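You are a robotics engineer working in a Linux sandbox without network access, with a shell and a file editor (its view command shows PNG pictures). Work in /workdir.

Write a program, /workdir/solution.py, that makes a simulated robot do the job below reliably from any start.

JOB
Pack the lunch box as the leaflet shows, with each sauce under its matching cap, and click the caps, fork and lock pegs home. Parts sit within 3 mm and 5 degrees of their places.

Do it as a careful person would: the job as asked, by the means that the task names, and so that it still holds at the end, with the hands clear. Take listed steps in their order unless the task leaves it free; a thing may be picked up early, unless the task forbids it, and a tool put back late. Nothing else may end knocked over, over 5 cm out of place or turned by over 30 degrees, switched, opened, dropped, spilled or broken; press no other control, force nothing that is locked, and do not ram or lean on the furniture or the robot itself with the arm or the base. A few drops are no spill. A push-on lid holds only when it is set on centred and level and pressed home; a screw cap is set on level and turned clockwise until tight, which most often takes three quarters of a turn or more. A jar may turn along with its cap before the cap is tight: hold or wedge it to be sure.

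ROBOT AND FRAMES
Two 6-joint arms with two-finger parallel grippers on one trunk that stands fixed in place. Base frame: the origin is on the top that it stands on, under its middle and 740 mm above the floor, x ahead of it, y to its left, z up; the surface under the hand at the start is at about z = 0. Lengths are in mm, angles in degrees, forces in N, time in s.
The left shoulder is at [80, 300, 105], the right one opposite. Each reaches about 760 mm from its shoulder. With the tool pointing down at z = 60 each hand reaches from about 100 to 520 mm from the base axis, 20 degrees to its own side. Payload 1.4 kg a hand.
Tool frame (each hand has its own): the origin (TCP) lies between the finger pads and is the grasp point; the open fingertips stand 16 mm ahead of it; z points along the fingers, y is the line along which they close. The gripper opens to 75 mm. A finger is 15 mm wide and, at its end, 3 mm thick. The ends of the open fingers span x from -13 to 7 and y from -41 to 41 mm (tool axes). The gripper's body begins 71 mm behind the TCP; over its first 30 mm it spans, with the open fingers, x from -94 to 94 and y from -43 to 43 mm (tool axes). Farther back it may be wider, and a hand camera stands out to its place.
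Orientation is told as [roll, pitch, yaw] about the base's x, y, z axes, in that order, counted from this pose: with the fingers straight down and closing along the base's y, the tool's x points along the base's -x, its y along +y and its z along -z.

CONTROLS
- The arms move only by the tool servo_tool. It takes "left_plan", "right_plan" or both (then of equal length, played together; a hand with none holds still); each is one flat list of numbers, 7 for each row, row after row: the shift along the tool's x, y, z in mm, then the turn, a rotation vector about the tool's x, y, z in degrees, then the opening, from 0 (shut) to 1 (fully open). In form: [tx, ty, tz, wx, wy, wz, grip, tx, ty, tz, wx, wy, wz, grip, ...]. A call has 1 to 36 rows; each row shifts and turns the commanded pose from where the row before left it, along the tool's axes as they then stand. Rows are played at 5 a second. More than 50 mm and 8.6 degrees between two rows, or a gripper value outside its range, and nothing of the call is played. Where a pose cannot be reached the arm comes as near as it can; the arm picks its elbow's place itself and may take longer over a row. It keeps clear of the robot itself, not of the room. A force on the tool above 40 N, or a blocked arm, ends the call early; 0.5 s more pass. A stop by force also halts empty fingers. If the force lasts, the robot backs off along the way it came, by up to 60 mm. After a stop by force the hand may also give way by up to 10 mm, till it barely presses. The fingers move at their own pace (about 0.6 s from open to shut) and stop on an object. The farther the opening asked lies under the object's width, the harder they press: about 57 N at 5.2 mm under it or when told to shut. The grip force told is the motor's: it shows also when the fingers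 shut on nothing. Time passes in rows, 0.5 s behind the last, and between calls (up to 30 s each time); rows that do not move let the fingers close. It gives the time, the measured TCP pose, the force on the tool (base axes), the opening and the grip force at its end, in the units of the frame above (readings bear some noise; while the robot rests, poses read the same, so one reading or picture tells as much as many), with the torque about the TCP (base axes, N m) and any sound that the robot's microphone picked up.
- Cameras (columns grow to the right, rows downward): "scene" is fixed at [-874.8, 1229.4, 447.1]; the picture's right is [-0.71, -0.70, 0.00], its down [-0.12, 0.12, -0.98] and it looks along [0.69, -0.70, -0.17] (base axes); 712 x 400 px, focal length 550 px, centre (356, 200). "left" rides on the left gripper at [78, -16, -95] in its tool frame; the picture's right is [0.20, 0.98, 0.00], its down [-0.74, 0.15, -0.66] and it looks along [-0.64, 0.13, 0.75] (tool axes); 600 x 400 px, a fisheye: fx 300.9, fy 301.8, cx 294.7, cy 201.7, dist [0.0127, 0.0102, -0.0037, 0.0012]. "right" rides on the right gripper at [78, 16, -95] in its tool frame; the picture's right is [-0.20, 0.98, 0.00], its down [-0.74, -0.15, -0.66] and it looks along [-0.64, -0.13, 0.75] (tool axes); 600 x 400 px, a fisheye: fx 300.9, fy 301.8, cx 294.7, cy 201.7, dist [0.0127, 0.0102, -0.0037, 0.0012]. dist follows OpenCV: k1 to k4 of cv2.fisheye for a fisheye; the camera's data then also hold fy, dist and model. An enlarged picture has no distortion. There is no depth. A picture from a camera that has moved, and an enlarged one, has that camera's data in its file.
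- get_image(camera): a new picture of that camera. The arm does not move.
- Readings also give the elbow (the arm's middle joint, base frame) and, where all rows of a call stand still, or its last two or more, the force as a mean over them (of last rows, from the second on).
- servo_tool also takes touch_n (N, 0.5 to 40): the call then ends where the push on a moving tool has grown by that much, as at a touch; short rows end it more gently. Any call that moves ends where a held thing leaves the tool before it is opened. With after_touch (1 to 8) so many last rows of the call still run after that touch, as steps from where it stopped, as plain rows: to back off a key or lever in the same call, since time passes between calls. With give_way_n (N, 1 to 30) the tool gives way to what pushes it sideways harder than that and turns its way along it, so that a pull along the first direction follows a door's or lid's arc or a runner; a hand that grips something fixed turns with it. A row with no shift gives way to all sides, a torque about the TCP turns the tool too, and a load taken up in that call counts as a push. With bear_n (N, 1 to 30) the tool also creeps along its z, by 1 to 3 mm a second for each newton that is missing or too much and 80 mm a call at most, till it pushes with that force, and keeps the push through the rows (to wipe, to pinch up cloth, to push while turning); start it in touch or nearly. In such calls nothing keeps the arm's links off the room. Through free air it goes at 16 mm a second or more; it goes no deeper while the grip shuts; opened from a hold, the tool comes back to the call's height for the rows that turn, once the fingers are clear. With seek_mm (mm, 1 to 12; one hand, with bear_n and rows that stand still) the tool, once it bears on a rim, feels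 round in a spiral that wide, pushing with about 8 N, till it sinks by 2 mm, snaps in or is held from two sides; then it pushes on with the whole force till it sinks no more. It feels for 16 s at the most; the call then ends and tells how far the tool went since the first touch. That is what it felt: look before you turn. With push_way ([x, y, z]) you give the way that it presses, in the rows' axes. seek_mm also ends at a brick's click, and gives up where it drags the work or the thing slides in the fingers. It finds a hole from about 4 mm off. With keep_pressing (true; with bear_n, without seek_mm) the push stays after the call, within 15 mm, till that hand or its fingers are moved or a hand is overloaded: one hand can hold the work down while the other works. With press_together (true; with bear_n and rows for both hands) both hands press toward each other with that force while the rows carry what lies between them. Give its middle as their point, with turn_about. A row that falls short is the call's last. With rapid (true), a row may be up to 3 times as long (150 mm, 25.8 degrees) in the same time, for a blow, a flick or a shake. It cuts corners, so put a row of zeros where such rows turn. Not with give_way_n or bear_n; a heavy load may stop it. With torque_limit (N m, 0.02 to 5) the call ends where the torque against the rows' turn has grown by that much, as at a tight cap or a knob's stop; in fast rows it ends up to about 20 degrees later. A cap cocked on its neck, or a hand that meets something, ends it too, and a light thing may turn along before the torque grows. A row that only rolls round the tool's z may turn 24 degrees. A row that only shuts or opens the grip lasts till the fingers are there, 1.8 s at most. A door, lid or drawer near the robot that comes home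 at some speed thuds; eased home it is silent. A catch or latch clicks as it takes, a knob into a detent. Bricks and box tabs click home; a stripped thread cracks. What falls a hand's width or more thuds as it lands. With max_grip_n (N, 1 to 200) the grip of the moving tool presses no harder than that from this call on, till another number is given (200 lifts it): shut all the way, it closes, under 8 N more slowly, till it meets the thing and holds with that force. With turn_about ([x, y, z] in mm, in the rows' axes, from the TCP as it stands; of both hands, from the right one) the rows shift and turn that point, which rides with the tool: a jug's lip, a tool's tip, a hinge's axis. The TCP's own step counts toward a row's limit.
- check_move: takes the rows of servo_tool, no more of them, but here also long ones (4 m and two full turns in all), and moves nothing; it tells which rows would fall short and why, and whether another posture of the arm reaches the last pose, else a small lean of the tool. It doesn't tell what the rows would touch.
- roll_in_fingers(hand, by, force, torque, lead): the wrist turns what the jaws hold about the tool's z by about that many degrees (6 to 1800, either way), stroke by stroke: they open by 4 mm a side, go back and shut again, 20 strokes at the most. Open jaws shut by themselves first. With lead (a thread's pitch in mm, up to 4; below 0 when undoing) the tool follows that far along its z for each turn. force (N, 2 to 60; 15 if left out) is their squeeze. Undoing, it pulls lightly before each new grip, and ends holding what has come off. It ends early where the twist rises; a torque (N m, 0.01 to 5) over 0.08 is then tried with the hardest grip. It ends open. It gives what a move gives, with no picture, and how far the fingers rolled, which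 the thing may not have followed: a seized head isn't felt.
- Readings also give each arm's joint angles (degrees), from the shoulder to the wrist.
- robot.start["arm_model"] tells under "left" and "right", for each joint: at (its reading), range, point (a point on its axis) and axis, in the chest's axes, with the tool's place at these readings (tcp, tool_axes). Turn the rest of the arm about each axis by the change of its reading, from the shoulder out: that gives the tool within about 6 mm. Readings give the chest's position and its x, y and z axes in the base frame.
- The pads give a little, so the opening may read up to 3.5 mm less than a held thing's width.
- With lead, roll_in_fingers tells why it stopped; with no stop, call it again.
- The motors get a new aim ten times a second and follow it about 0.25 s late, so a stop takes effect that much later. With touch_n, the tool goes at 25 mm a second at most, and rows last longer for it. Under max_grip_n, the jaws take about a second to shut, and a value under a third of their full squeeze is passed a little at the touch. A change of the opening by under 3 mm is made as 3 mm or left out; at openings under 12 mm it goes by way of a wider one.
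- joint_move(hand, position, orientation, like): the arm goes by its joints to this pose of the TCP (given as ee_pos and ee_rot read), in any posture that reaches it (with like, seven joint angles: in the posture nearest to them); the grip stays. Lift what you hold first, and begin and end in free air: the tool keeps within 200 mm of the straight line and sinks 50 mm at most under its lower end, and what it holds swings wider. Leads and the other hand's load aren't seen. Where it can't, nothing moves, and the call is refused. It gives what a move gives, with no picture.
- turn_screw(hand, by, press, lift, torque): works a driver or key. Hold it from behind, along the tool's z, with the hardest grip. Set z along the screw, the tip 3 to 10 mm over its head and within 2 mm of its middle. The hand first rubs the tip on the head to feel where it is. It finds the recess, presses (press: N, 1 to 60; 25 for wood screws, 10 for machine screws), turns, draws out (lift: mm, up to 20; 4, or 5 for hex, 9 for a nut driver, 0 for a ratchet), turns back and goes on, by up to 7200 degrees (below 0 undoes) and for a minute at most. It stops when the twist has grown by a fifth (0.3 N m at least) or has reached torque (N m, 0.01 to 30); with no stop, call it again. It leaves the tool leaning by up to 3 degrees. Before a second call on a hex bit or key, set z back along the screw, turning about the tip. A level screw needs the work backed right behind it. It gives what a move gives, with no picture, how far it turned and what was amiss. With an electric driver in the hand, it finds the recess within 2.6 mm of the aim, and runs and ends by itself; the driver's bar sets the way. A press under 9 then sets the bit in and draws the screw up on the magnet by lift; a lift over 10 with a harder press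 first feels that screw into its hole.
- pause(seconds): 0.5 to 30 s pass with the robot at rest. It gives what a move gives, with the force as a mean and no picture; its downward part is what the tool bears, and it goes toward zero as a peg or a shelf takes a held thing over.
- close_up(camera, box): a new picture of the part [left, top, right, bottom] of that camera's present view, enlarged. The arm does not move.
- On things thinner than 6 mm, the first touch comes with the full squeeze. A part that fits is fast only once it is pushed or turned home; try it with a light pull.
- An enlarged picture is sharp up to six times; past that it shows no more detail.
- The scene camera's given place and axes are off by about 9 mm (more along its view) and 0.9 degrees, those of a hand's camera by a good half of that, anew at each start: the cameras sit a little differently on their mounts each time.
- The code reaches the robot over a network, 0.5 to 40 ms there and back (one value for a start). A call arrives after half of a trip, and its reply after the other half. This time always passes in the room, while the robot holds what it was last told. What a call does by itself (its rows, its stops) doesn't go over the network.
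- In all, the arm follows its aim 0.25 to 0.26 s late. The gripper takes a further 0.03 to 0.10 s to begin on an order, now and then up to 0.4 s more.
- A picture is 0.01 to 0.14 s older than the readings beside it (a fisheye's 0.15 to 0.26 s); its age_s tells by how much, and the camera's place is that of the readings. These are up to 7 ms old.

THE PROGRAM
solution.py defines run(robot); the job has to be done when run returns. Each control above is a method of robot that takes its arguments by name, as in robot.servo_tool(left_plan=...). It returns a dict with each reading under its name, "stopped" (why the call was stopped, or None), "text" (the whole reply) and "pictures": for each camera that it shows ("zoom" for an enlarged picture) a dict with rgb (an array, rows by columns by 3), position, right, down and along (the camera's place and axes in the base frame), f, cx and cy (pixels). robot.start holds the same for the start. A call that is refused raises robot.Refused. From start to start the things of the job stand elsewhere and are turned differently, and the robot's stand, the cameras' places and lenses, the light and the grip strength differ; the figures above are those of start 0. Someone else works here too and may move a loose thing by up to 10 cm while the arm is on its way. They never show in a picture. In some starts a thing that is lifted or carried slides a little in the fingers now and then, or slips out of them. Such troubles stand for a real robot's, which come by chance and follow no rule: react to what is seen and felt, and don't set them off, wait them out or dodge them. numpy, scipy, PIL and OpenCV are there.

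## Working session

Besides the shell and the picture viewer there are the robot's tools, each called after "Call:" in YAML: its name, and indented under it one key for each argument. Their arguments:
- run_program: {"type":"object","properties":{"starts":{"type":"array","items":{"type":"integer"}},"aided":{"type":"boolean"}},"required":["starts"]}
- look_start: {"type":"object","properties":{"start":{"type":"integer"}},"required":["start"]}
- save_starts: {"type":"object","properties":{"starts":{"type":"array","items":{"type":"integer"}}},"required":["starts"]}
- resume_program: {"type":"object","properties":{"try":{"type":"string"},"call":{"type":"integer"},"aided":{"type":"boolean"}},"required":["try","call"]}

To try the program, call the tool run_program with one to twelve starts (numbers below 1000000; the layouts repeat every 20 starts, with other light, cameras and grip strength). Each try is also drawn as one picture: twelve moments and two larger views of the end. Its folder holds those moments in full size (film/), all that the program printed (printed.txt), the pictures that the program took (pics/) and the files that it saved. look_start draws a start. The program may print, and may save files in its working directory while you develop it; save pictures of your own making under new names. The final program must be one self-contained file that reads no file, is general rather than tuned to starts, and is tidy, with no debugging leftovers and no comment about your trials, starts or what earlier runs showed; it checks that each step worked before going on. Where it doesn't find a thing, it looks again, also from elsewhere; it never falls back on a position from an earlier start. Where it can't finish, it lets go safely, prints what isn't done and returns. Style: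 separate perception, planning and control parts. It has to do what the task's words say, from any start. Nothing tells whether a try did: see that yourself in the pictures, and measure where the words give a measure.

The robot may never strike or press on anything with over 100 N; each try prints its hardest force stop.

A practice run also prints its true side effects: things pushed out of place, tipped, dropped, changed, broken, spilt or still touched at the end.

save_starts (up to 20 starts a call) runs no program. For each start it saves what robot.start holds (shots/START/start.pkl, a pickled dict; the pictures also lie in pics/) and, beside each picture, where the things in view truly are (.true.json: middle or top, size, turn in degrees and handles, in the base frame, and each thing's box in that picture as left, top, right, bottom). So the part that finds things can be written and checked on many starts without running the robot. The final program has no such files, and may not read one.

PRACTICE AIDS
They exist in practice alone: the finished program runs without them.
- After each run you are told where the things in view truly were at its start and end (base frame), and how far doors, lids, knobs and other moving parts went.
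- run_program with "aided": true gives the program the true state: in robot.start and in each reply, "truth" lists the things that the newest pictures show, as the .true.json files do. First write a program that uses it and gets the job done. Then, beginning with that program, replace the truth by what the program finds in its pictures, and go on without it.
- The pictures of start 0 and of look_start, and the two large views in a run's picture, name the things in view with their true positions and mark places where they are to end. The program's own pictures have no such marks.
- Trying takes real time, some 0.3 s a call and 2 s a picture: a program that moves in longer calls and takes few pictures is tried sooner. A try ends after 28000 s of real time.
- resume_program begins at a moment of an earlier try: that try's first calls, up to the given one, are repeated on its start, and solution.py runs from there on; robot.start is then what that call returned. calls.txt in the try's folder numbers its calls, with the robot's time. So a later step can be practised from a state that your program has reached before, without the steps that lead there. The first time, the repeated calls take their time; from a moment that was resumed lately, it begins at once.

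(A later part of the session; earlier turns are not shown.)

```bash
cd /workdir; cat src/e_plan.py src/f_control.py
```

```text
# ======================================================================================
# Planning
# ======================================================================================

PAD = pose((0, 0, 10))  # the middle of the pads' contact, in the tool's axes
LEANS = (0, 6, 12, 18, -6)
MAST = (Shape([lathe([(65, 0), (65, 600)])]), np.eye(4))


@dataclass(eq=False)
class Step:
    """How one part is held and where the leaflet puts it."""
    kind: Kind
    hand: str
    grip: tuple  # where the pads take it, in its own axes
    width: float
    squeeze: float
    onto: Kind
    seat: np.ndarray  # its final pose, in the axes of what it goes onto
    guide: float  # how far above its seat it first comes between guides
    push: float = 0.0  # the force that clicks it home
    proud: float = 3.5  # how far above its seat it may come to rest before it is let go or pushed
    shut: float = 0.0  # the opening asked to hold it; a soft thing is squeezed no further
    tilts: tuple = (0,)  # turns about its length at which it may be set down
    part: Thing = None
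    host: Thing = None
    goal: np.ndarray = None  # the pose, like seat, at which it is to be let go
    origin: np.ndarray = None  # the pose at which it was taken
    misses: int = 0
    clicked: bool = False

    @property
    def top(self):
        return self.kind.shape.height

    def fits(self, opening):
        return -9 < opening - self.width < 5

    def tool(self, rise):
        """The tool's pose at which the held part is so far above its goal."""
        return lifted(self.host.pose @ self.goal @ inverse(self.part.local), rise)

    def offset(self):
        """How the part is shifted and turned from its goal, in the host's axes."""
        there = inverse(self.host.pose) @ self.part.pose
        return np.r_[there[:3, 3] - self.goal[:3, 3], turn_of(there[:3, :3] @ self.goal[:3, :3].T)]

    def nearest_seat(self):
        """The seat, with the part the same way round as it is now."""
        there = inverse(self.host.pose) @ self.part.pose
        return max(self.seat @ spins(self.kind), key=lambda seat: np.trace(inverse(seat) @ there))

    def error(self):
        """How far the part is beside and above its seat, and how far it is turned or tilted."""
        miss = six_of(inverse(self.host.pose @ self.nearest_seat()) @ self.part.pose)
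        return np.linalg.norm(miss[:2]), miss[2], np.linalg.norm(miss[3:6 if self.kind.period else 5])


def leaflet_steps(ring_colours):
    """The leaflet's steps in order, for a box whose three rings are marked with these colours."""
    steps = [Step(ICE_PACK, "left", (0, 0, 12), 30, 25, BOX, flat_pose(0, 42, 4), 6, tilts=(0, 4, 7)),
             Step(WRAP, "left", (0, 0, 16), 36, 5, BOX, flat_pose(0, 42, 20), 2, shut=31.3, tilts=(0, 4, 7)),
             Step(LONG_DIVIDER, "left", (0, 0, 45), 12, 30, BOX, flat_pose(0, 5, 4), 62, proud=20),
             Step(SHORT_DIVIDER, "left", (0, 0, 45), 12, 30, BOX, flat_pose(53, -34.5, 4, 90), 62, proud=20)]
    steps += [Step(POTS[colour], "left", (0, 0, 33), 36, 18, BOX, flat_pose(*ring, 4), 10)
              for colour, ring in zip(ring_colours, POT_RINGS)]
    steps += [Step(CAPS[colour], "right", (0, 0, 8.5), 41, 15, POTS[colour], flat_pose(0, 0, 36), 8, 15, 4.5)
              for colour in ring_colours]
    steps += [Step(SHAKER, "left", (0, 0, 41), 21, 15, BOX, flat_pose(75, -36, 4), 12),
              Step(LID, "right", (0, 4, 20), 14, 50, BOX, flat_pose(0, 0, 60), 7),
              Step(FORK, "right", (-7.7, 0, 11), 12, 30, LID, flat_pose(7.7, -42, 15.3), 4, 15, 4.5)]
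    return steps + [Step(PEG, "left", (0, 0, 22), 18, 50, LID, flat_pose(0, y, -2.5), 13.3, 15, 11) for y in (88, -88)]


def body_margin(hand, tools):
    """How far the fingers and the camera stay from the robot's mast and the arm's own foot."""
    points = np.c_[(0, 0, 10, 1), (-80, 0, -50, 1), camera_mount(hand.side)[:, 3]]
    tip, heel, camera = np.moveaxis((inverse(hand.root) @ tools @ points)[..., :3, :], -1, 0)
    foot = shoulder(hand.side)
    gaps = [(tip[..., :2], 106), (heel[..., :2], 92), (camera[..., :2], 48), (tip[..., :2] - foot[:2], 140), (camera - foot, 95)]
    return np.min([np.linalg.norm(gap, axis=-1) - least for gap, least in gaps], axis=0)


def reach_margin(hand, tools):
    """By about how many degrees the joints stay inside their ranges, and the arm off the robot, at each tool pose."""
    angles = hand.angles_for(tools)
    margins = np.minimum(angles - JOINT_RANGE[:, 0], JOINT_RANGE[:, 1] - angles)
    margins[..., 2] = np.minimum(margins[..., 2], angles[..., 2] - 25)
    return np.minimum(np.nan_to_num(margins.min(-1), nan=-90), 0.5 * body_margin(hand, tools))


def clearance(tools, opening, obstacles, enough=6.0):
    """How far the hand stays from the obstacles, (shape, pose) each, at each tool pose."""
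    points = hand_points(opening)
    least = np.full(tools.shape[:-2], enough)
    for shape, frame in obstacles:
        relative = inverse(frame) @ tools
        cloud = points @ np.swapaxes(relative[..., :3, :3], -1, -2) + relative[..., None, :3, 3]
        for solid in shape.bulk:
            near = ((cloud > solid.corners.min(0) - enough) & (cloud < solid.corners.max(0) + enough)).all(-1)
            if near.any():
                distances = np.full(near.shape, enough)
                distances[near] = solid.distance(cloud[near])
                least = np.minimum(least, distances.min(-1))
    return least


def merit(margin, room):
    """Rates poses by reach and by room for the fingers; below zero they will not do."""
    by_reach, by_room = np.minimum((margin - 2) / 10, 1.2), np.minimum((room + 1) / 5, 1.2)
    return np.minimum(by_reach, by_room) + 0.1 * (by_reach + by_room)


def lifted(tools, height):
    return pose((0, 0, height)) @ tools


def spins(kind):
    """The turns about its upright axis that leave a thing of this kind the same."""
    return np.array([flat_pose(0, 0, 0, yaw) for yaw in np.arange(0, 360, kind.period or 15)])


def holds_at(grip, yaws, leans):
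    """Tool poses that take a thing at the point grip, in the thing's axes."""
    return np.array([pose(grip, turn((0, 0, yaw)) @ turn((0, -lean, 0))) @ DOWN @ inverse(PAD)
                     for lean in leans for yaw in yaws])


def holds(step):
    return holds_at(step.grip, (0, 180) if step.kind.period == 360 else (0,), LEANS)


def seat_variants(step):
    """The poses, in the host's axes, at which the part may be let go."""
    half = np.abs(step.kind.shape.corners[:, 1]).max() * (step.kind is not WRAP)
    return np.array([step.seat @ pose((0, 0, half * np.sin(np.radians(tilt))), turn((tilt, 0, 0))) @ spin
                     for tilt in step.tilts for spin in spins(step.kind)])


def headroom(obstacles):
    """A height at which things pass over all the obstacles."""
    return 14 + max([carry(frame, shape.corners)[:, 2].max() for shape, frame in obstacles] + [50])


def obstacles_near(world, place, *left_out):
    return [(thing.shape, thing.pose) for thing in world.others(*left_out)
            if np.linalg.norm(thing.pose[:2, 3] - place[:2]) < thing.shape.radius + 100]


def rate_picks(world, step, part_pose, chosen):
    """For each hold, the tool's poses at the part (one for each spin of it) and their merits."""
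    obstacles = obstacles_near(world, part_pose[:3, 3], step.part)
    tools = part_pose @ spins(step.kind) @ chosen[:, None]
    hand, lift = world.hands[step.hand], max(headroom(obstacles) - part_pose[2, 3], 45)
    margin = np.minimum(reach_margin(hand, tools), reach_margin(hand, lifted(tools, lift)))
    outward = (tools[..., 0, 3] - 94 * tools[..., 0, 0]).clip(470) - 470
    return tools, merit(margin, clearance(tools, step.width + 12, obstacles)) - 0.005 * outward


def rate_places(hand, tools, room, lift):
    return merit(np.minimum(reach_margin(hand, tools), reach_margin(hand, lifted(tools, lift))), room)


def plan_place(world, step, chosen):
    """For each hold, the part's best pose to be let go at (in the host's axes) and its merit."""
    seats, host = seat_variants(step), step.host.pose
    obstacles = obstacles_near(world, (host @ step.seat)[:3, 3], step.part)
    tools = host @ seats @ chosen[:, None]
    merits = rate_places(world.hands[step.hand], tools, clearance(tools, step.width + 5, obstacles),
                         headroom(obstacles) - (host @ step.seat)[2, 3])
    merits -= 0.01 * np.array([tilt_of(seat) for seat in seats])
    return seats[merits.argmax(1)], merits.max(1)


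def plan_pick(world, step):
    """The tool's pose in the part's axes that suits both taking it and setting it down, and its merit."""
    chosen = holds(step)
    tools, picks = rate_picks(world, step, step.part.pose, chosen)
    places = plan_place(world, step, chosen)[1]
    both = np.minimum(picks.max(1), places) + 0.1 * (picks.max(1) + places) - 0.003 * np.abs(chosen[:, 2, 0]) * 57
    best = both.argmax()
    return inverse(step.part.pose) @ tools[best, picks[best].argmax()], min(picks[best].max(), places[best])


def plan_tamp(world, step):
    """The tool's pose, in the part's axes, at which the shut fingertips touch the middle of its top."""
    chosen = holds_at((*step.grip[:2], step.top + 6), range(0, 360, 15), LEANS)
    tools = step.part.pose @ chosen
    turns = np.abs([wrap(yaw_of(tool) - yaw_of(world.hands[step.hand].tool.pose)) for tool in tools])
    room = clearance(tools, 0, obstacles_near(world, step.part.pose[:3, 3], step.part))
    return chosen[(rate_places(world.hands[step.hand], tools, room, 45) - 0.5 * np.abs(chosen[:, 2, 0]) - 0.001 * turns).argmax()]


def box_is_clear(world, box, frames, gap=12.0):
    """Whether the box keeps clear of everything around it at each of these poses."""
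    rim = level(np.r_[np.linspace(rounded(-95, 95, -75, 75, 10), np.roll(rounded(-95, 95, -75, 75, 10), 1, 0), 8).reshape(-1, 2),
                      rounded(-15, 15, -99, 99, 0)], 8)
    around = [(thing.shape, thing.pose) for thing in world.others(box) if thing.parent is None] + [MAST]
    clear = np.ones(len(frames), bool)
    for shape, there in around:
        relative = inverse(there) @ frames
        cloud = rim @ np.swapaxes(relative[:, :2, :3], 1, 2) + relative[:, None, :2, 3]
        beyond = np.maximum(shape.corners[:, :2].min(0) - cloud, cloud - shape.corners[:, :2].max(0))
        clear &= np.linalg.norm(beyond.clip(0), axis=-1).min(1) > gap
    return clear


def rate_box_poses(world, steps, todo, frames):
    """For each pose of the box, the merit of the hardest step that is still to do."""
    placed, worst, total = {BOX: np.eye(4)}, np.full(len(frames), np.inf), 0
    obstacles = [(BOX.shape, np.eye(4))]
    for step in steps:
        host = placed[step.onto]
        if step in todo and step.part.found:
            chosen, hand = holds(step), world.hands[step.hand]
            picks = rate_picks(world, step, step.part.pose, chosen)[1].max(1)
            tools = host @ seat_variants(step) @ chosen[:, None]
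            room = clearance(tools, step.width + 5, obstacles)
            hold, seat = np.nonzero(room >= min(room.max() - 2, 3))
            merits = rate_places(hand, frames[:, None] @ tools[hold, seat], room[hold, seat],
                                 headroom(obstacles) - (host @ step.seat)[2, 3])
            merits = np.minimum(merits, picks[hold]).max(1)
            worst, total = np.minimum(worst, merits), total + merits
        placed[step.kind] = host @ step.seat
        obstacles.append((step.kind.shape, host @ step.seat))
    return worst + 0.3 * total / len(todo)


def plan_box_pose(world, box, steps, todo):
    """Where the box should stand for both arms to reach into it."""
    if rate_box_poses(world, steps, todo, box.pose[None])[0] > 0.9:
        return box.pose
    frames = np.array([flat_pose(x, y, 0, yaw) for x in range(190, 291, 20) for y in range(-80, 121, 20)
                       for yaw in range(0, 360, 15)])
    frames = frames[box_is_clear(world, box, frames, 18)]
    if not len(frames):
        return box.pose
    turns = np.abs([wrap(yaw_of(frame) - yaw_of(box.pose)) for frame in frames])
    return frames[(rate_box_poses(world, steps, todo, frames) - 0.0003 * turns).argmax()]


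def slide(start, goal):
    """Poses on the table from start to goal, close together."""
    turned = wrap(yaw_of(goal) - yaw_of(start))
    count = int(max(np.linalg.norm(goal[:2, 3] - start[:2, 3]) / 10, abs(turned) / 4)) + 1
    return [flat_pose(*(start[:2, 3] + share * (goal[:2, 3] - start[:2, 3])), 0, yaw_of(start) + share * turned)
            for share in np.linspace(0, 1, count + 1)[1:]]


def plan_box_path(world, box, goal):
    """A way for the box to its goal; it is turned at a place where there is room for that."""
    start, best = box.pose, None
    spots = [goal[:2, 3], start[:2, 3]] + [(x, y) for x in (210, 250, 290, 330) for y in range(-120, 121, 20)]
    for spot in spots:
        before, after = flat_pose(*spot, 0, yaw_of(start)), flat_pose(*spot, 0, yaw_of(goal))
        path = np.array(slide(start, before) + slide(before, after) + slide(after, goal))
        cost = len(path) + 30 * (~box_is_clear(world, box, path)).sum() + 0.05 * max(spot[0] - 250, 0)
        if best is None or cost < best[0]:
            best = cost, path
    return best[1]


def plan_drag(world, hands, box, path, closed):
    """The hand, its hold on the box's wall or ear, its opening, and the part of the path that it can go."""
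    grips = [((x, s * 73.5, 57), 0) for x in (-55, -35, 35, 60) for s in BOTH]
    grips += [((s * 93.5, y, 57), 90) for y in (-25, 35) for s in BOTH]
    grips, opening = ([((0, s * 91, 61), 90) for s in BOTH], 46) if closed else (grips, 24)
    chosen = np.concatenate([holds_at(grip, (yaw, yaw + 180), (0, 12)) for grip, yaw in grips])
    room = clearance(box.pose @ chosen, opening - 4, obstacles_near(world, box.pose[:3, 3]))
    options = []
    for hand in hands:
        tools = np.r_[box.pose[None], path][:, None] @ chosen
        margin = np.minimum(reach_margin(hand, tools), reach_margin(hand, lifted(tools, 40)))
        fine = (margin > 6) & (hand.side * tools[..., 1, 3] > -130)
        steps = np.cumprod(fine, axis=0).sum(0) - 1
        options += [(count + 0.1 * min(margin[:count + 1, i].min(), 20) + 0.5 * room[i], hand.name, chosen[i], opening, path[:count])
                    for i, count in enumerate(steps) if count > 0 and room[i] > 2]
    return max(options, key=lambda option: option[0])[1:] if options else None


def plan_view(hand, target, distance=230.0, avoid=()):
    """A tool pose from which the camera has target clear of the fingers, and not from the yaws to avoid."""
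    aim = camera_mount(hand.side)[:3, 3] + np.array([-0.38, 0.1 * hand.side, 0.92]) * distance
    options = [(yaw, lean) for yaw in range(-180, 180, 15) for lean in (-10, 0, 10, 20, 30, 40)]
    tools = np.array([pose(target, turn((0, 0, yaw)) @ turn((0, -lean, 0))) @ DOWN @ pose(-aim) for yaw, lean in options])
    tools[:, 2, 3] = np.maximum(tools[:, 2, 3], 125)
    yaws, leans = np.array(options).T
    reach = np.linalg.norm(tools[:, :2, 3] - shoulder(hand.side)[:2], axis=1)
    merits = np.minimum(reach_margin(hand, tools), 8) - 0.08 * np.abs(leans) - 0.2 * (170 - reach).clip(0)
    merits -= 0.02 * np.abs(np.nan_to_num(hand.angles_for(tools)[:, 5])) + 0.2 * (tools[:, 0, 3] - 400).clip(0)
    for yaw in avoid:
        merits -= 6 * (np.abs(wrap(yaws - yaw)) < 50)
    return tools[merits.argmax()], yaws[merits.argmax()]


def straight(start, goal, count):
    change = six_of(inverse(start) @ goal)
    return np.array([start @ pose_of(share * change) for share in np.linspace(0, 1, count + 1)[1:]])


def plan_travel(hand, goal, height):
    """Tool poses that rise to height as far as the arm can, swing over and come down on goal."""
    start, first, last = hand.tool.pose, hand.joints.angles, hand.angles_for(goal)
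    count = int(np.abs(last - first).max() / 2) + 2
    tools = np.array([hand.tool_at(angles) for angles in np.linspace(first, last, count)])
    lowest = np.linspace(start[2, 3], goal[2, 3], count)
    for tool, low in zip(tools, lowest):
        tool[2, 3] = max(height, low)
        while tool[2, 3] > low and reach_margin(hand, tool) < 3:
            tool[2, 3] = max(tool[2, 3] - 3, low)
    return np.r_[straight(start, tools[0], 10), tools[1:], straight(tools[-1], goal, 10)]


# ======================================================================================
# Control
# ======================================================================================

FRICTION = np.array([0.21, 0.5, 0.42, 0.22, 0.19, 0.17])  # how far each joint trails its aim, degrees
STIFFNESS = np.array([1.4, 1.4, 1.4, 0.175, 0.175, 0.175])  # N m for each degree beyond that
MOST_ROWS = 36


class Trouble(Exception):
    """Something did not go as planned."""


class Stuck(Exception):
    """The job cannot go on."""


class Arm:
    """Moves one soft arm to true poses, aiming ahead of its joints' friction and sag."""

    def __init__(self, robot, world, name):
        self.robot, self.world, self.name, self.hand = robot, world, name, world.hands[name]
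        self.aim, self.sag = self.hand.joints.angles.copy(), np.zeros(6)
        self.opening, self.squeeze, self.reply, self.clicks = FULL_OPENING, 200.0, robot.start, 0

    @property
    def pose(self):
        return self.hand.tool.pose

    def send(self, aims, rest):
        """Plays one row for each set of joint aims, then rows at rest."""
        if len(aims):
            aims = [*np.linspace(self.aim, aims[0], int(np.abs(aims[0] - self.aim).sum() / 7) + 2)[1:], *aims[1:]]
        frames = [chain(self.hand.side, angles)[0] for angles in [self.aim, *aims]]
        rows = [six_of(inverse(a) @ b) for a, b in zip(frames, frames[1:])] + [np.zeros(6)] * rest
        rows = np.c_[np.array(rows), np.full(len(rows), self.opening / FULL_OPENING)]
        for first in range(0, len(rows), MOST_ROWS):
            plan = {f"{self.name}_plan": rows[first:first + MOST_ROWS].ravel().tolist()}
            self.reply = self.robot.servo_tool(**plan, max_grip_n=float(self.squeeze))
            for hand in self.world.hands.values():
                hand.read(self.reply)
            self.clicks += any(sound in str(self.reply.get("heard")) for sound in ("click", "snap"))
            if self.reply["stopped"]:
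                self.aim = self.hand.joints.angles.copy()
                raise Trouble(self.reply["stopped"])
            if "out of reach" in self.reply["text"]:
                self.aim = self.hand.joints.angles + self.sag
                raise Trouble(f"the {self.name} arm fell short")
        self.aim = aims[-1] if len(aims) else self.aim

    def follow(self, tools, pace, rest=2, free=True):
        """Takes the tool along these poses at pace mm a row. In free air it learns the arm's sag."""
        now = self.hand.joints.angles
        path = np.r_[now[None], self.hand.angles_for(np.asarray(tools))]
        if np.isnan(path).any():
            raise Trouble(f"the {self.name} arm cannot reach")
        path = path.clip(JOINT_RANGE[:, 0] + 1, JOINT_RANGE[:, 1] - 1)
        places = np.array([chain(self.hand.side, angles)[0][:3, 3] for angles in path])
        turns = np.abs(np.diff(path, axis=0))
        lengths = np.maximum(np.linalg.norm(np.diff(places, axis=0), axis=1) / pace, turns.sum(1) / min(pace / 2, 6))
        lengths = np.r_[0, np.cumsum(lengths + 1e-6)]
        count = int(1.1 * lengths[-1]) + 1 + 2 * (lengths[-1] > 2)
        speeds = np.minimum(np.minimum(np.arange(count) + 1, count - np.arange(count)), 2.5)
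        at = np.cumsum(speeds) / speeds.sum() * lengths[-1]
        path = np.array([np.interp(at, lengths, joint) for joint in path.T]).T
        path = np.where(np.abs(path - now).max(0) < 0.07, now, path)
        drag, aims = np.clip((self.aim - now - self.sag) / FRICTION, -1, 1), []
        for before, angles in zip(np.r_[now[None], path], path):
            drag = np.clip(drag + (angles - before) / 0.1, -1, 1)
            aims.append(angles + self.sag + FRICTION * drag)
        self.send(aims, rest)
        if free:
            self.sag = np.clip(self.sag + 0.7 * np.clip(path[-1] - self.hand.joints.angles, -1.5, 1.5), -5, 5)

    def glide(self, goal, pace=15.0, rest=2, free=True):
        self.follow(straight(self.pose, goal, 8), pace, rest, free)

    def travel(self, goal, height):
        self.follow(plan_travel(self.hand, goal, height), 30.0, 3)

    def settle(self, goal, within=0.6, tries=5, point=PAD):
        """Corrects the tool's pose until a point that it carries is within so many mm of where goal has it."""
        for _ in range(tries):
            miss = six_of(inverse(goal @ point) @ self.pose @ point)
            if np.linalg.norm(miss[:3] * (1, 1, 0.5)) < within and np.abs(miss[3:]).max() < 0.7 * within:
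                break
            self.glide(goal, 6.0, 1)

    def holds(self):
        return self.reply[f"{self.name}_finger_force"] > 1.2

    def grip(self, opening, squeeze=None, rest=2):
        self.opening, self.squeeze = min(opening, FULL_OPENING), squeeze or self.squeeze
        self.send([], rest)

    def press(self, force, point=PAD, rows=6):
        """Leans on what the tool touches with this force (base axes), through a point that it carries."""
        now = self.hand.joints.angles
        tool, joints = chain(self.hand.side, now)
        at = (tool @ point)[:3, 3]
        torques = np.array([frame[:3, :3] @ axis @ np.cross((at - frame[:3, 3]) / 1000, force) for frame, axis in joints])
        aim = now + self.sag + torques / STIFFNESS + FRICTION * np.clip(torques / STIFFNESS / FRICTION, -1, 1)
        rows = max(rows, int(np.abs(aim - self.aim).sum() / 4) + 1)
        self.send(np.linspace(self.aim, aim, rows + 1)[1:], 3)

    def picture(self):
        return View(self.robot.get_image(camera=self.name)["pictures"][self.name], self.hand.gains)
```

```bash
cd /workdir; cat src/g_job.py; cat dev/record.py
```

```text
# ======================================================================================
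# The job
# ======================================================================================

NUDGED = (0.7, 0.7, 0, 0, 0, 0.4)  # doubt that the box gains when something is put into it
PUSHED = (6, 6, 0.3, 0.3, 0.3, 4)  # doubt about a standing thing that is not quite where it was
GRIPPED = (0.8, 0.4, 1, 0.5, 1.2, 0.5)  # doubt about a part in the fingers, in the tool's axes
CARRIED = (0.3, 0.1, 0.3, 0.2, 0.5, 0.2)
SLID = (2, 0.3, 7, 0.3, 4, 0.3)
SEATED = (1, 1, 1, 1, 1, 1)  # doubt about a part that was let go in its seat
UNSEATED = (4, 4, 4, 5, 5, 4)
PROBES = [(0, 0), (0, 0), (2, 0), (-2, 0), (0, 1.5), (0, -1.5)]  # where to aim, in the tool's axes, after each miss


class Packer:
    """Finds the things, brings the box within reach of both arms and works through the leaflet."""

    def __init__(self, robot):
        self.world = World(robot.start)
        self.arms = {name: Arm(robot, self.world, name) for name in SIDES}
        self.box, self.berth = self.world.add(BOX), None
        self.steps, self.done, self.at_work = [], [], None

    # ---- Moving about ----

    def load(self, arm):
        return [thing for thing in self.world.others() if thing.parent is arm.hand.tool]

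    def height(self, arm):
        """The height at which the tool, and what it holds, passes over everything."""
        below = max([arm.pose[2, 3] - thing.pose[2, 3] for thing in self.load(arm)] + [22])
        return max(headroom([(thing.shape, thing.pose) for thing in self.world.others() if not thing.held]), 80) + below

    def use(self, name):
        """Gives the middle of the table to one arm; the other goes to its own side."""
        if self.at_work and self.at_work.name != name:
            self.park(self.at_work)
        self.at_work = self.arms[name]
        return self.at_work

    def park(self, arm):
        arm.travel(flat_pose(240, 310 * arm.hand.side, 155) @ DOWN, self.height(arm))

    def back_off(self, arm):
        """Lifts the hand straight up over everything; empty fingers then open."""
        arm.glide(lifted(arm.pose, max(self.height(arm) - arm.pose[2, 3] - 8, 15)), 10, 0, free=False)
        if not self.load(arm):
            arm.opening = FULL_OPENING
        arm.glide(lifted(arm.pose, 8), 10, 3)

    def view_of(self, arm, target, yaws, distance=230.0):
        """A picture of target, from another side than those in the list yaws."""
        tool, yaw = plan_view(arm.hand, np.asarray(target, float), distance, yaws)
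        yaws.append(yaw)
        if not self.load(arm):
            arm.opening = FULL_OPENING
        arm.travel(tool, self.height(arm))
        return arm.picture()

    # ---- Finding things ----

    def calibrate(self, arm):
        self.park(arm)
        for opening in (FULL_OPENING, 42, 14):
            arm.grip(opening, rest=3)
            self.world.see_fingers(arm.hand, arm.picture())

    def survey_box(self, arm, colours):
        """Looks at the box from several sides, which also shows the arm's errors. Gives the rings' colours."""
        yaws, sightings = [], 0
        for x, y in [(310, 0), (300, 70), (300, -70), (380, 0), (230, 0), (310, 0), (310, 0)]:
            target = self.box.pose[:3, 3] + (0, 0, 40) if self.box.found else (x, y, 40)
            view = self.view_of(arm, target, yaws, 250)
            if self.observe(arm, view, self.box, target, 220):
                sightings += 1
                colours = colours or self.world.read_marks(arm.hand, view, self.box)
            if sightings >= 3 and colours:
                break
        return colours

    def survey(self, arm, tray, parts):
        """Looks over the arm's side of the table until its tray and the parts are found."""
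        yaws = []
        for count, (x, y) in enumerate([(-45, 0), (10, -30), (-50, 40), (-70, -50), (40, 40), (0, -110), (0, 110)]):
            middle = tray.pose[:3, 3] if tray.found else np.array([320, 300 * arm.hand.side, 0])
            view = self.view_of(arm, middle + (x, y * arm.hand.side, 20), yaws[-1:], 260)
            for thing in [tray] + parts:
                if thing.found:
                    seen = self.world.see(arm.hand, view, thing)
                    thing.found = seen.good() or seen.in_view < 2 * thing.shape.radius
                if not thing.found:
                    on_tray = tray.found and count < 3
                    self.world.search(arm.hand, view, thing, tray.pose[:3, 3] if on_tray else middle, 260 - 60 * on_tray, on_tray)
            if count and all(thing.found for thing in [tray] + parts):
                break

    def observe(self, arm, view, thing, middle=None, radius=135):
        """Updates a standing thing from a picture, searching for it if it has been moved."""
        if thing.found and self.world.see(arm.hand, view, thing, (PUSHED,)).good():
            return True
        return self.world.search(arm.hand, view, thing, thing.pose[:3, 3] if middle is None else middle, radius)

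    def find(self, arm, thing):
        """Looks for a lost thing where it last was, and then all around."""
        yaws, last = [], thing.pose[:3, 3] * (1, 1, 0) + (0, 0, 25)
        around = [(x, y * arm.hand.side, 25) for y in (300, 130, -20, 430) for x in (250, 380)]
        for target in ([last, last] if last[:2].any() else []) + around:
            if self.observe(arm, self.view_of(arm, target, yaws[-1:]), thing, target, 200):
                return
        thing.lose()
        raise Stuck(f"the {thing.name} was not found")

    # ---- Bringing the box within reach ----

    def bring_box(self):
        """Slides the box to where the steps that are left can be done, unless it stands there."""
        if self.berth is not None and not apart(self.berth, self.box.pose, 14, 7):
            return
        goal = plan_box_pose(self.world, self.box, self.steps, self.steps[len(self.done):])
        hands = [arm.hand for arm in self.arms.values() if not self.load(arm)]
        closed = any(step.kind is LID for step in self.done)
        for _ in range(7):
            if not apart(goal, self.box.pose, 14, 7):
                break
            plan = plan_drag(self.world, hands, self.box, plan_box_path(self.world, self.box, goal), closed)
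            if plan is None:
                break
            self.drag(self.use(plan[0]), *plan[1:])
        self.berth = self.box.pose

    def drag(self, arm, hold, opening, path):
        """Pinches the box and slides it along the path."""
        box = self.box
        if not self.approach(arm, box, hold, opening):
            return self.find(arm, box)
        arm.grip(0, 40)
        start = box.pose
        hold = inverse(start) @ arm.pose
        try:
            arm.follow(lifted(np.r_[start[None], path] @ hold, 4), 14, 1, free=False)
            arm.glide(path[-1] @ hold, 6, 2, free=False)
            arm.glide(arm.pose, rest=1, free=False)
        finally:
            arm.grip(opening)
            there = arm.pose @ inverse(hold)
            box.reset(None, flat_pose(*there[:2, 3], 0, yaw_of(there)), (5, 5, 0.2, 0.1, 0.1, 3))
        self.back_off(arm)
        if not self.observe(arm, arm.picture(), box):
            self.find(arm, box)

    # ---- Taking a part ----

    def approach(self, arm, thing, hold, opening):
        """Brings the fingers to a hold on a thing, looking on the way. False if it is not where it was."""
        planned = thing.pose
        arm.opening = FULL_OPENING
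        arm.travel(lifted(planned @ hold, 45), self.height(arm))
        if not self.observe(arm, arm.picture(), thing):
            self.find(arm, thing)
        if apart(planned, thing.pose, 15, 10):
            return False
        arm.opening = opening
        arm.glide(lifted(thing.pose @ hold, 24), 10, 3)
        self.observe(arm, arm.picture(), thing)
        if apart(planned, thing.pose, 15, 10):
            return False
        arm.settle(lifted(thing.pose @ hold, 20), 1.0)
        arm.glide(lifted(thing.pose @ hold, 5), 8, 1)
        arm.glide(thing.pose @ hold, 4, 1, free=opening > 0)
        if opening > 0:
            arm.settle(thing.pose @ hold, 0.8, 3)
        return True

    def check_hold(self, arm, step):
        if not (step.fits(arm.hand.opening) and arm.holds()):
            step.part.lose()
            raise Trouble(f"the {step.part.name} is not in the fingers")

    def pick(self, arm, step):
        part = step.part
        if not part.found:
            self.find(arm, part)
        hold, rating = plan_pick(self.world, step)
        if not self.approach(arm, part, hold, step.width + 12):
            raise Trouble(f"the {part.name} is not where it was")
        miss = six_of(inverse(hold @ PAD) @ inverse(part.pose) @ arm.pose @ PAD)
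        if np.linalg.norm(miss[:3]) > 4:
            raise Trouble(f"the fingers did not get round the {part.name}")
        if step.shut:
            arm.grip(step.width + 2, step.squeeze)
        arm.grip(step.shut, step.squeeze)
        step.origin = part.pose
        part.reset(arm.hand.tool, inverse(hold @ PAD @ pose_of(miss * (1, 0, 1, 0, 1, 0)) @ inverse(PAD)), np.zeros(6))
        part.loosen(GRIPPED, arm.pose @ PAD)
        self.check_hold(arm, step)
        arm.glide(lifted(arm.pose, 25), 8, 0, free=False)
        self.check_hold(arm, step)

    # ---- Putting it in ----

    def watch(self, arm, step, repeated=False):
        """Looks at the held part and at what it goes onto."""
        self.check_hold(arm, step)
        view, part, before = arm.picture(), step.part, self.box.pose
        if not repeated:
            part.loosen(CARRIED, arm.pose @ PAD)
        self.world.see(arm.hand, view, part, (SLID, arm.pose @ PAD), repeated)
        seen = self.world.see(arm.hand, view, self.box, (PUSHED,))
        if step.host is not self.box:
            seen = max(seen, self.world.see(arm.hand, view, step.host), key=Match.good)
        if not seen.good() and seen.in_view > 80 and not self.observe(arm, view, self.box):
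            self.back_off(arm)
            self.find(arm, self.box)
            raise Trouble("the box was out of sight")
        if apart(before, self.box.pose, 8, 5):
            raise Trouble("the box is not where it was")

    def align(self, arm, step, rise):
        """Brings the held part to so far above its seat, by sight."""
        self.lower(arm, step, rise)
        for _ in range(3):
            arm.send([], 2)
            self.watch(arm, step, repeated=True)
            if np.linalg.norm(step.offset()[:2]) < 0.8 and np.abs(step.offset()[3:5]).max() < 1.2:
                return
            arm.settle(step.tool(rise), 0.6, 4, step.part.local)

    def lower(self, arm, step, rise):
        """Lowers the held part in short moves to so far above its seat, or until something stops it."""
        now = step.offset()[2]
        for aim in np.linspace(now, rise, int(abs(now - rise) / 9) + 2)[1:]:
            arm.glide(step.tool(aim), 5, 1, free=aim > step.guide + 1)
            if step.offset()[2] - aim > 4:
                break

    def push_home(self, arm, step, point):
        """Presses harder and harder through a point that the tool carries, until the part clicks."""
        lowest = arm.pose[2, 3] - step.proud - 5
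        for share in (0.5, 0.9, 1.3, 1.6, 1.9):
            if not arm.clicks and arm.pose[2, 3] > lowest:
                arm.press(np.array([0, 0, -share * step.push]), point)

    def place(self, arm, step):
        part = step.part
        step.goal = plan_place(self.world, step, inverse(part.local)[None])[0][0]
        beside = (inverse(step.host.pose) @ step.tool(0))[:2, :2] @ PROBES[step.misses % len(PROBES)]
        step.goal = pose((*beside, 0)) @ step.goal
        clear = headroom(obstacles_near(self.world, step.tool(0)[:3, 3], part)) - (step.host.pose @ step.seat)[2, 3]
        arm.travel(step.tool(clear), self.height(arm))
        self.watch(arm, step)
        arm.settle(step.tool(clear - 6), 1.0, point=part.local)
        self.align(arm, step, step.guide + 4)
        arm.clicks = 0
        self.lower(arm, step, -2)
        self.box.loosen(NUDGED)
        if step.offset()[2] > step.proud:
            self.watch(arm, step)
        if step.offset()[2] > step.proud:
            step.misses += 1
            raise Trouble(f"the {part.name} does not go in")
        if step.push and step.squeeze > 2 * step.push:
            self.push_home(arm, step, part.local)
        arm.glide(arm.pose, rest=1, free=False)
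        arm.grip(step.width + 6)
        part.reset(step.host, step.nearest_seat(), np.multiply(SEATED, (1, 1, 1, 1, 1, bool(step.kind.period))))
        self.back_off(arm)
        step.clicked = bool(step.push and arm.clicks)

    def tamp(self, arm, step):
        """Presses on the part's top with shut fingertips."""
        hold, arm.clicks, tips = plan_tamp(self.world, step), 0, pose((0, 0, 16))
        if not self.approach(arm, step.part, hold, 0):
            raise Trouble(f"the {step.part.name} is not where it was")
        if step.push:
            self.push_home(arm, step, tips)
        else:
            arm.press(np.array([0, 0, -5.0]), tips)
        step.part.loosen(np.multiply(SEATED, (1, 1, 3, 2, 2, 0)))
        self.box.loosen(NUDGED)
        self.back_off(arm)
        step.clicked = bool(step.push and arm.clicks)

    def inspect(self, arm, step):
        """Looks at a part that was let go, from other sides if need be. False if it is not seen there."""
        yaws, view = [yaw_of(arm.pose @ DOWN)], arm.picture()
        for _ in range(3):
            self.observe(arm, view, self.box)
            if self.world.see(arm.hand, view, step.part, (UNSEATED,)).good():
                return True
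            view = self.view_of(arm, step.part.pose[:3, 3] + (0, 0, step.top), yaws, 190)
        return False

    def is_home(self, arm, step):
        """Whether the part sits in its place; if it stands proud or has not clicked, it is pressed first."""
        for attempt in range(3):
            if not self.inspect(arm, step) and not step.clicked:
                step.part.lose()
                return False
            beside, above, turned = step.error()
            if step.clicked or beside < 2.6 and above < 2.6 and turned < 6 and (not step.push or attempt == 2):
                return True
            if beside > 3 or step.kind is WRAP or attempt == 2:
                return False
            self.tamp(arm, step)

    # ---- The whole ----

    def prepare(self):
        colours = None
        for arm in self.arms.values():
            self.calibrate(arm)
        for name in SIDES:
            colours = self.survey_box(self.use(name), colours)
        if not colours:
            raise Stuck("the open box with its marked rings was not found")
        self.steps, things = leaflet_steps(colours), {BOX: self.box}
        for step in self.steps:
            step.part, step.host = self.world.add(step.kind), things[step.onto]
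            things[step.kind] = step.part
        for name in reversed(SIDES):
            parts = sorted((step.part for step in self.steps if step.hand == name), key=lambda part: -part.shape.radius)
            self.survey(self.use(name), self.world.add(TRAY), parts)

    def carry_out(self, step):
        part = step.part
        for _ in range(8):
            try:
                self.bring_box()
                arm = self.use(step.hand)
                if not part.held:
                    self.pick(arm, step)
                self.place(arm, step)
                if self.is_home(arm, step):
                    return
                print(f"Trying again: the {part.name} does not sit right")
            except Trouble as trouble:
                print(f"Trying again: {trouble}")
                if part.held and "left the tool" in str(trouble):
                    part.lose()
                self.back_off(self.at_work)
        raise Stuck(f"the {part.name} could not be put in its place")

    def work(self):
        for step in self.steps[len(self.done):]:
            self.carry_out(step)
            self.done.append(step)
        self.park(self.at_work)

    def pack(self):
        self.prepare()
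        self.work()


def run(robot):
    Packer(robot).pack()


# ---- development recorder ----
import pickle, traceback, time
LOG = []
class Recorder:
    def __init__(self, robot):
        self._r = robot; self.start = robot.start; self.Refused = robot.Refused; self.n = 0
        self._log('start', {}, robot.start)
    def _log(self, name, kw, r):
        s = dict(r); s['pictures'] = {c: {k: v for k, v in p.items() if k != 'rgb'} for c, p in (r.get('pictures') or {}).items()}
        LOG.append((name, kw, s))
    def __getattr__(self, name):
        def call(**kw):
            r = getattr(self._r, name)(**kw); self._log(name, kw, r); return r
        return call
NOTES = []
def note(*a, **k): NOTES.append((len(LOG) - 1, a, k))
_sight = World.sight
def sight(self, hand, view, thing):
    m = _sight(self, hand, view, thing); cam = inverse(hand.camera.pose)
    note('sight', thing.name, hand=hand.name, frame=cam @ thing.pose, change=m.change, prior=m.prior, spread=m.spread, support=m.support, length=m.length, surprise=m.surprise,
         found=thing.found, held=thing.parent in [h.tool for h in self.hands.values()], gains=hand.gains, camera=hand.camera.pose,
         hands=[(h.opening, cam @ h.tool.pose) for h in self.hands.values()], others=[(t.name, cam @ t.pose) for t in self.others(thing)])
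    return m
World.sight = sight
_send = Arm.send
def send(self, aims, rest):
    ok = _send(self, aims, rest)
    note('send', self.name, aim=self.aim.copy(), q=self.hand.joints.angles.copy(), sag=self.sag.copy(), pose=self.pose, ok=ok); return ok
Arm.send = send
VERBOSE = globals().get('VERBOSE', 1)
SEEN = {}
_see = World.see
def see(self, hand, view, thing, *a):
    SEEN[thing.name] = m = _see(self, hand, view, thing, *a); return m
World.see = see
def after(cls, name, text, level=1):
    f = getattr(cls, name)
    def g(self, *a, **k):
        r = f(self, *a, **k)
        if VERBOSE >= level: print(text(self, r, *a, **k), end='')
        return r
    setattr(cls, name, g)
def _n(v): return '[' + ' '.join(f'{x:.1f}' for x in np.ravel(v)) + ']'
def _s(t): m = SEEN.get(t.name); return f'{m.support:.2f}/{m.length:.0f}' if m else '-'
def _extra(arm): return [l for l in arm.reply['text'].split('\n') if not l.startswith(('left', 'right', 'time_s', 'chest'))] or ''
after(Packer, 'pick', lambda s, r, arm, step: f"{step.part.name} {_s(step.part)} yaw {yaw_of(arm.pose @ DOWN):.0f} lean {tilt_of(arm.pose @ DOWN):.0f} w {arm.hand.opening} F {arm.reply[arm.name + '_finger_force']}\n")
after(Packer, 'watch', lambda s, r, arm, step, **k: f"  see@{len(LOG) - 1} {_s(step.part)} {_s(s.box)} {_s(step.host)} chg {_n(SEEN[step.part.name].change)} off {_n(step.offset())}\n", 2)
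after(Packer, 'lower', lambda s, r, arm, step, rise: f"  down@{len(LOG) - 1} {_n(step.offset())} F {arm.reply[arm.name + '_force']} {_extra(arm)}\n" if rise < 0 else '')
after(Arm, 'press', lambda s, r, force, *a: f"  press@{len(LOG) - 1} {-force[2]:.0f} z {s.pose[2, 3]:.1f} F {s.reply[s.name + '_force']} {_extra(s)}\n")
after(Packer, 'inspect', lambda s, r, arm, step: f"  set@{len(LOG) - 1} {_s(step.part)} {_n(step.error())} {'CLICK' * step.clicked}\n")
after(Packer, 'drag', lambda s, r, arm, *a: f"drag {arm.name} -> {_n(s.box.pose[:2, 3])} {yaw_of(s.box.pose):.0f}\n")
after(Packer, 'prepare', lambda s, r: f"missing {[t.name for t in s.world.things if not t.found]} box {_n(s.box.pose[:2, 3])} {yaw_of(s.box.pose):.0f}\n")
RESUME = globals().get('RESUME')
_KINDS = {k.name: k for k in [TRAY, BOX, ICE_PACK, WRAP, LONG_DIVIDER, SHORT_DIVIDER, *POTS.values(), *CAPS.values(), SHAKER, LID, FORK, PEG]}
class _Save(pickle.Pickler):
    def persistent_id(self, o):
        if isinstance(o, type) and globals().get(o.__name__) is o and o.__module__ == Packer.__module__: return ('class', o.__name__)
        if isinstance(o, Kind): return ('kind', o.name)
        if isinstance(o, Shape): return ('shape', [k.name for k in _KINDS.values() if k.shape is o][0])
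        if isinstance(o, Recorder): return ('robot', '')
        if isinstance(o, dict) and 'pictures' in o: return ('reply', '')
def _load(path, robot):
    class Load(pickle.Unpickler):
        def persistent_load(self, p):
            return {'class': lambda n: globals()[n], 'kind': lambda n: _KINDS[n], 'shape': lambda n: _KINDS[n].shape, 'robot': lambda n: robot, 'reply': lambda n: robot.start}[p[0]](p[1])
    return Load(open(path, 'rb')).load()
_carry_out = Packer.carry_out
def carry_out(self, step):
    k = self.steps.index(step); print(f'[{k}@{len(LOG) - 1}]', end=' ')
    _Save(open(f'ck{k}.pkl', 'wb')).dump(self)
    return _carry_out(self, step)
Packer.carry_out = carry_out
def _resume(robot):
    packer = _load(RESUME, robot)
    colours = [c for s in packer.steps for c in POTS if s.kind is POTS[c]]
    for old, new in zip(packer.steps, leaflet_steps(colours)):
        old.__dict__.update({k: v for k, v in new.__dict__.items() if k not in ('part', 'host', 'goal', 'origin', 'clicked', 'misses', 'pressed')})
    packer.__dict__.setdefault('berth', packer.box.pose)
    for arm in packer.arms.values(): arm.clicks = 0
    packer.work()
_run = run
def run(robot):
    try: (_resume if RESUME else _run)(Recorder(robot))
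    except Exception: print(traceback.format_exc()[-400:])
    finally: pickle.dump((LOG, NOTES), open('log.pkl', 'wb'))
np.set_printoptions(suppress=True, linewidth=200)
```

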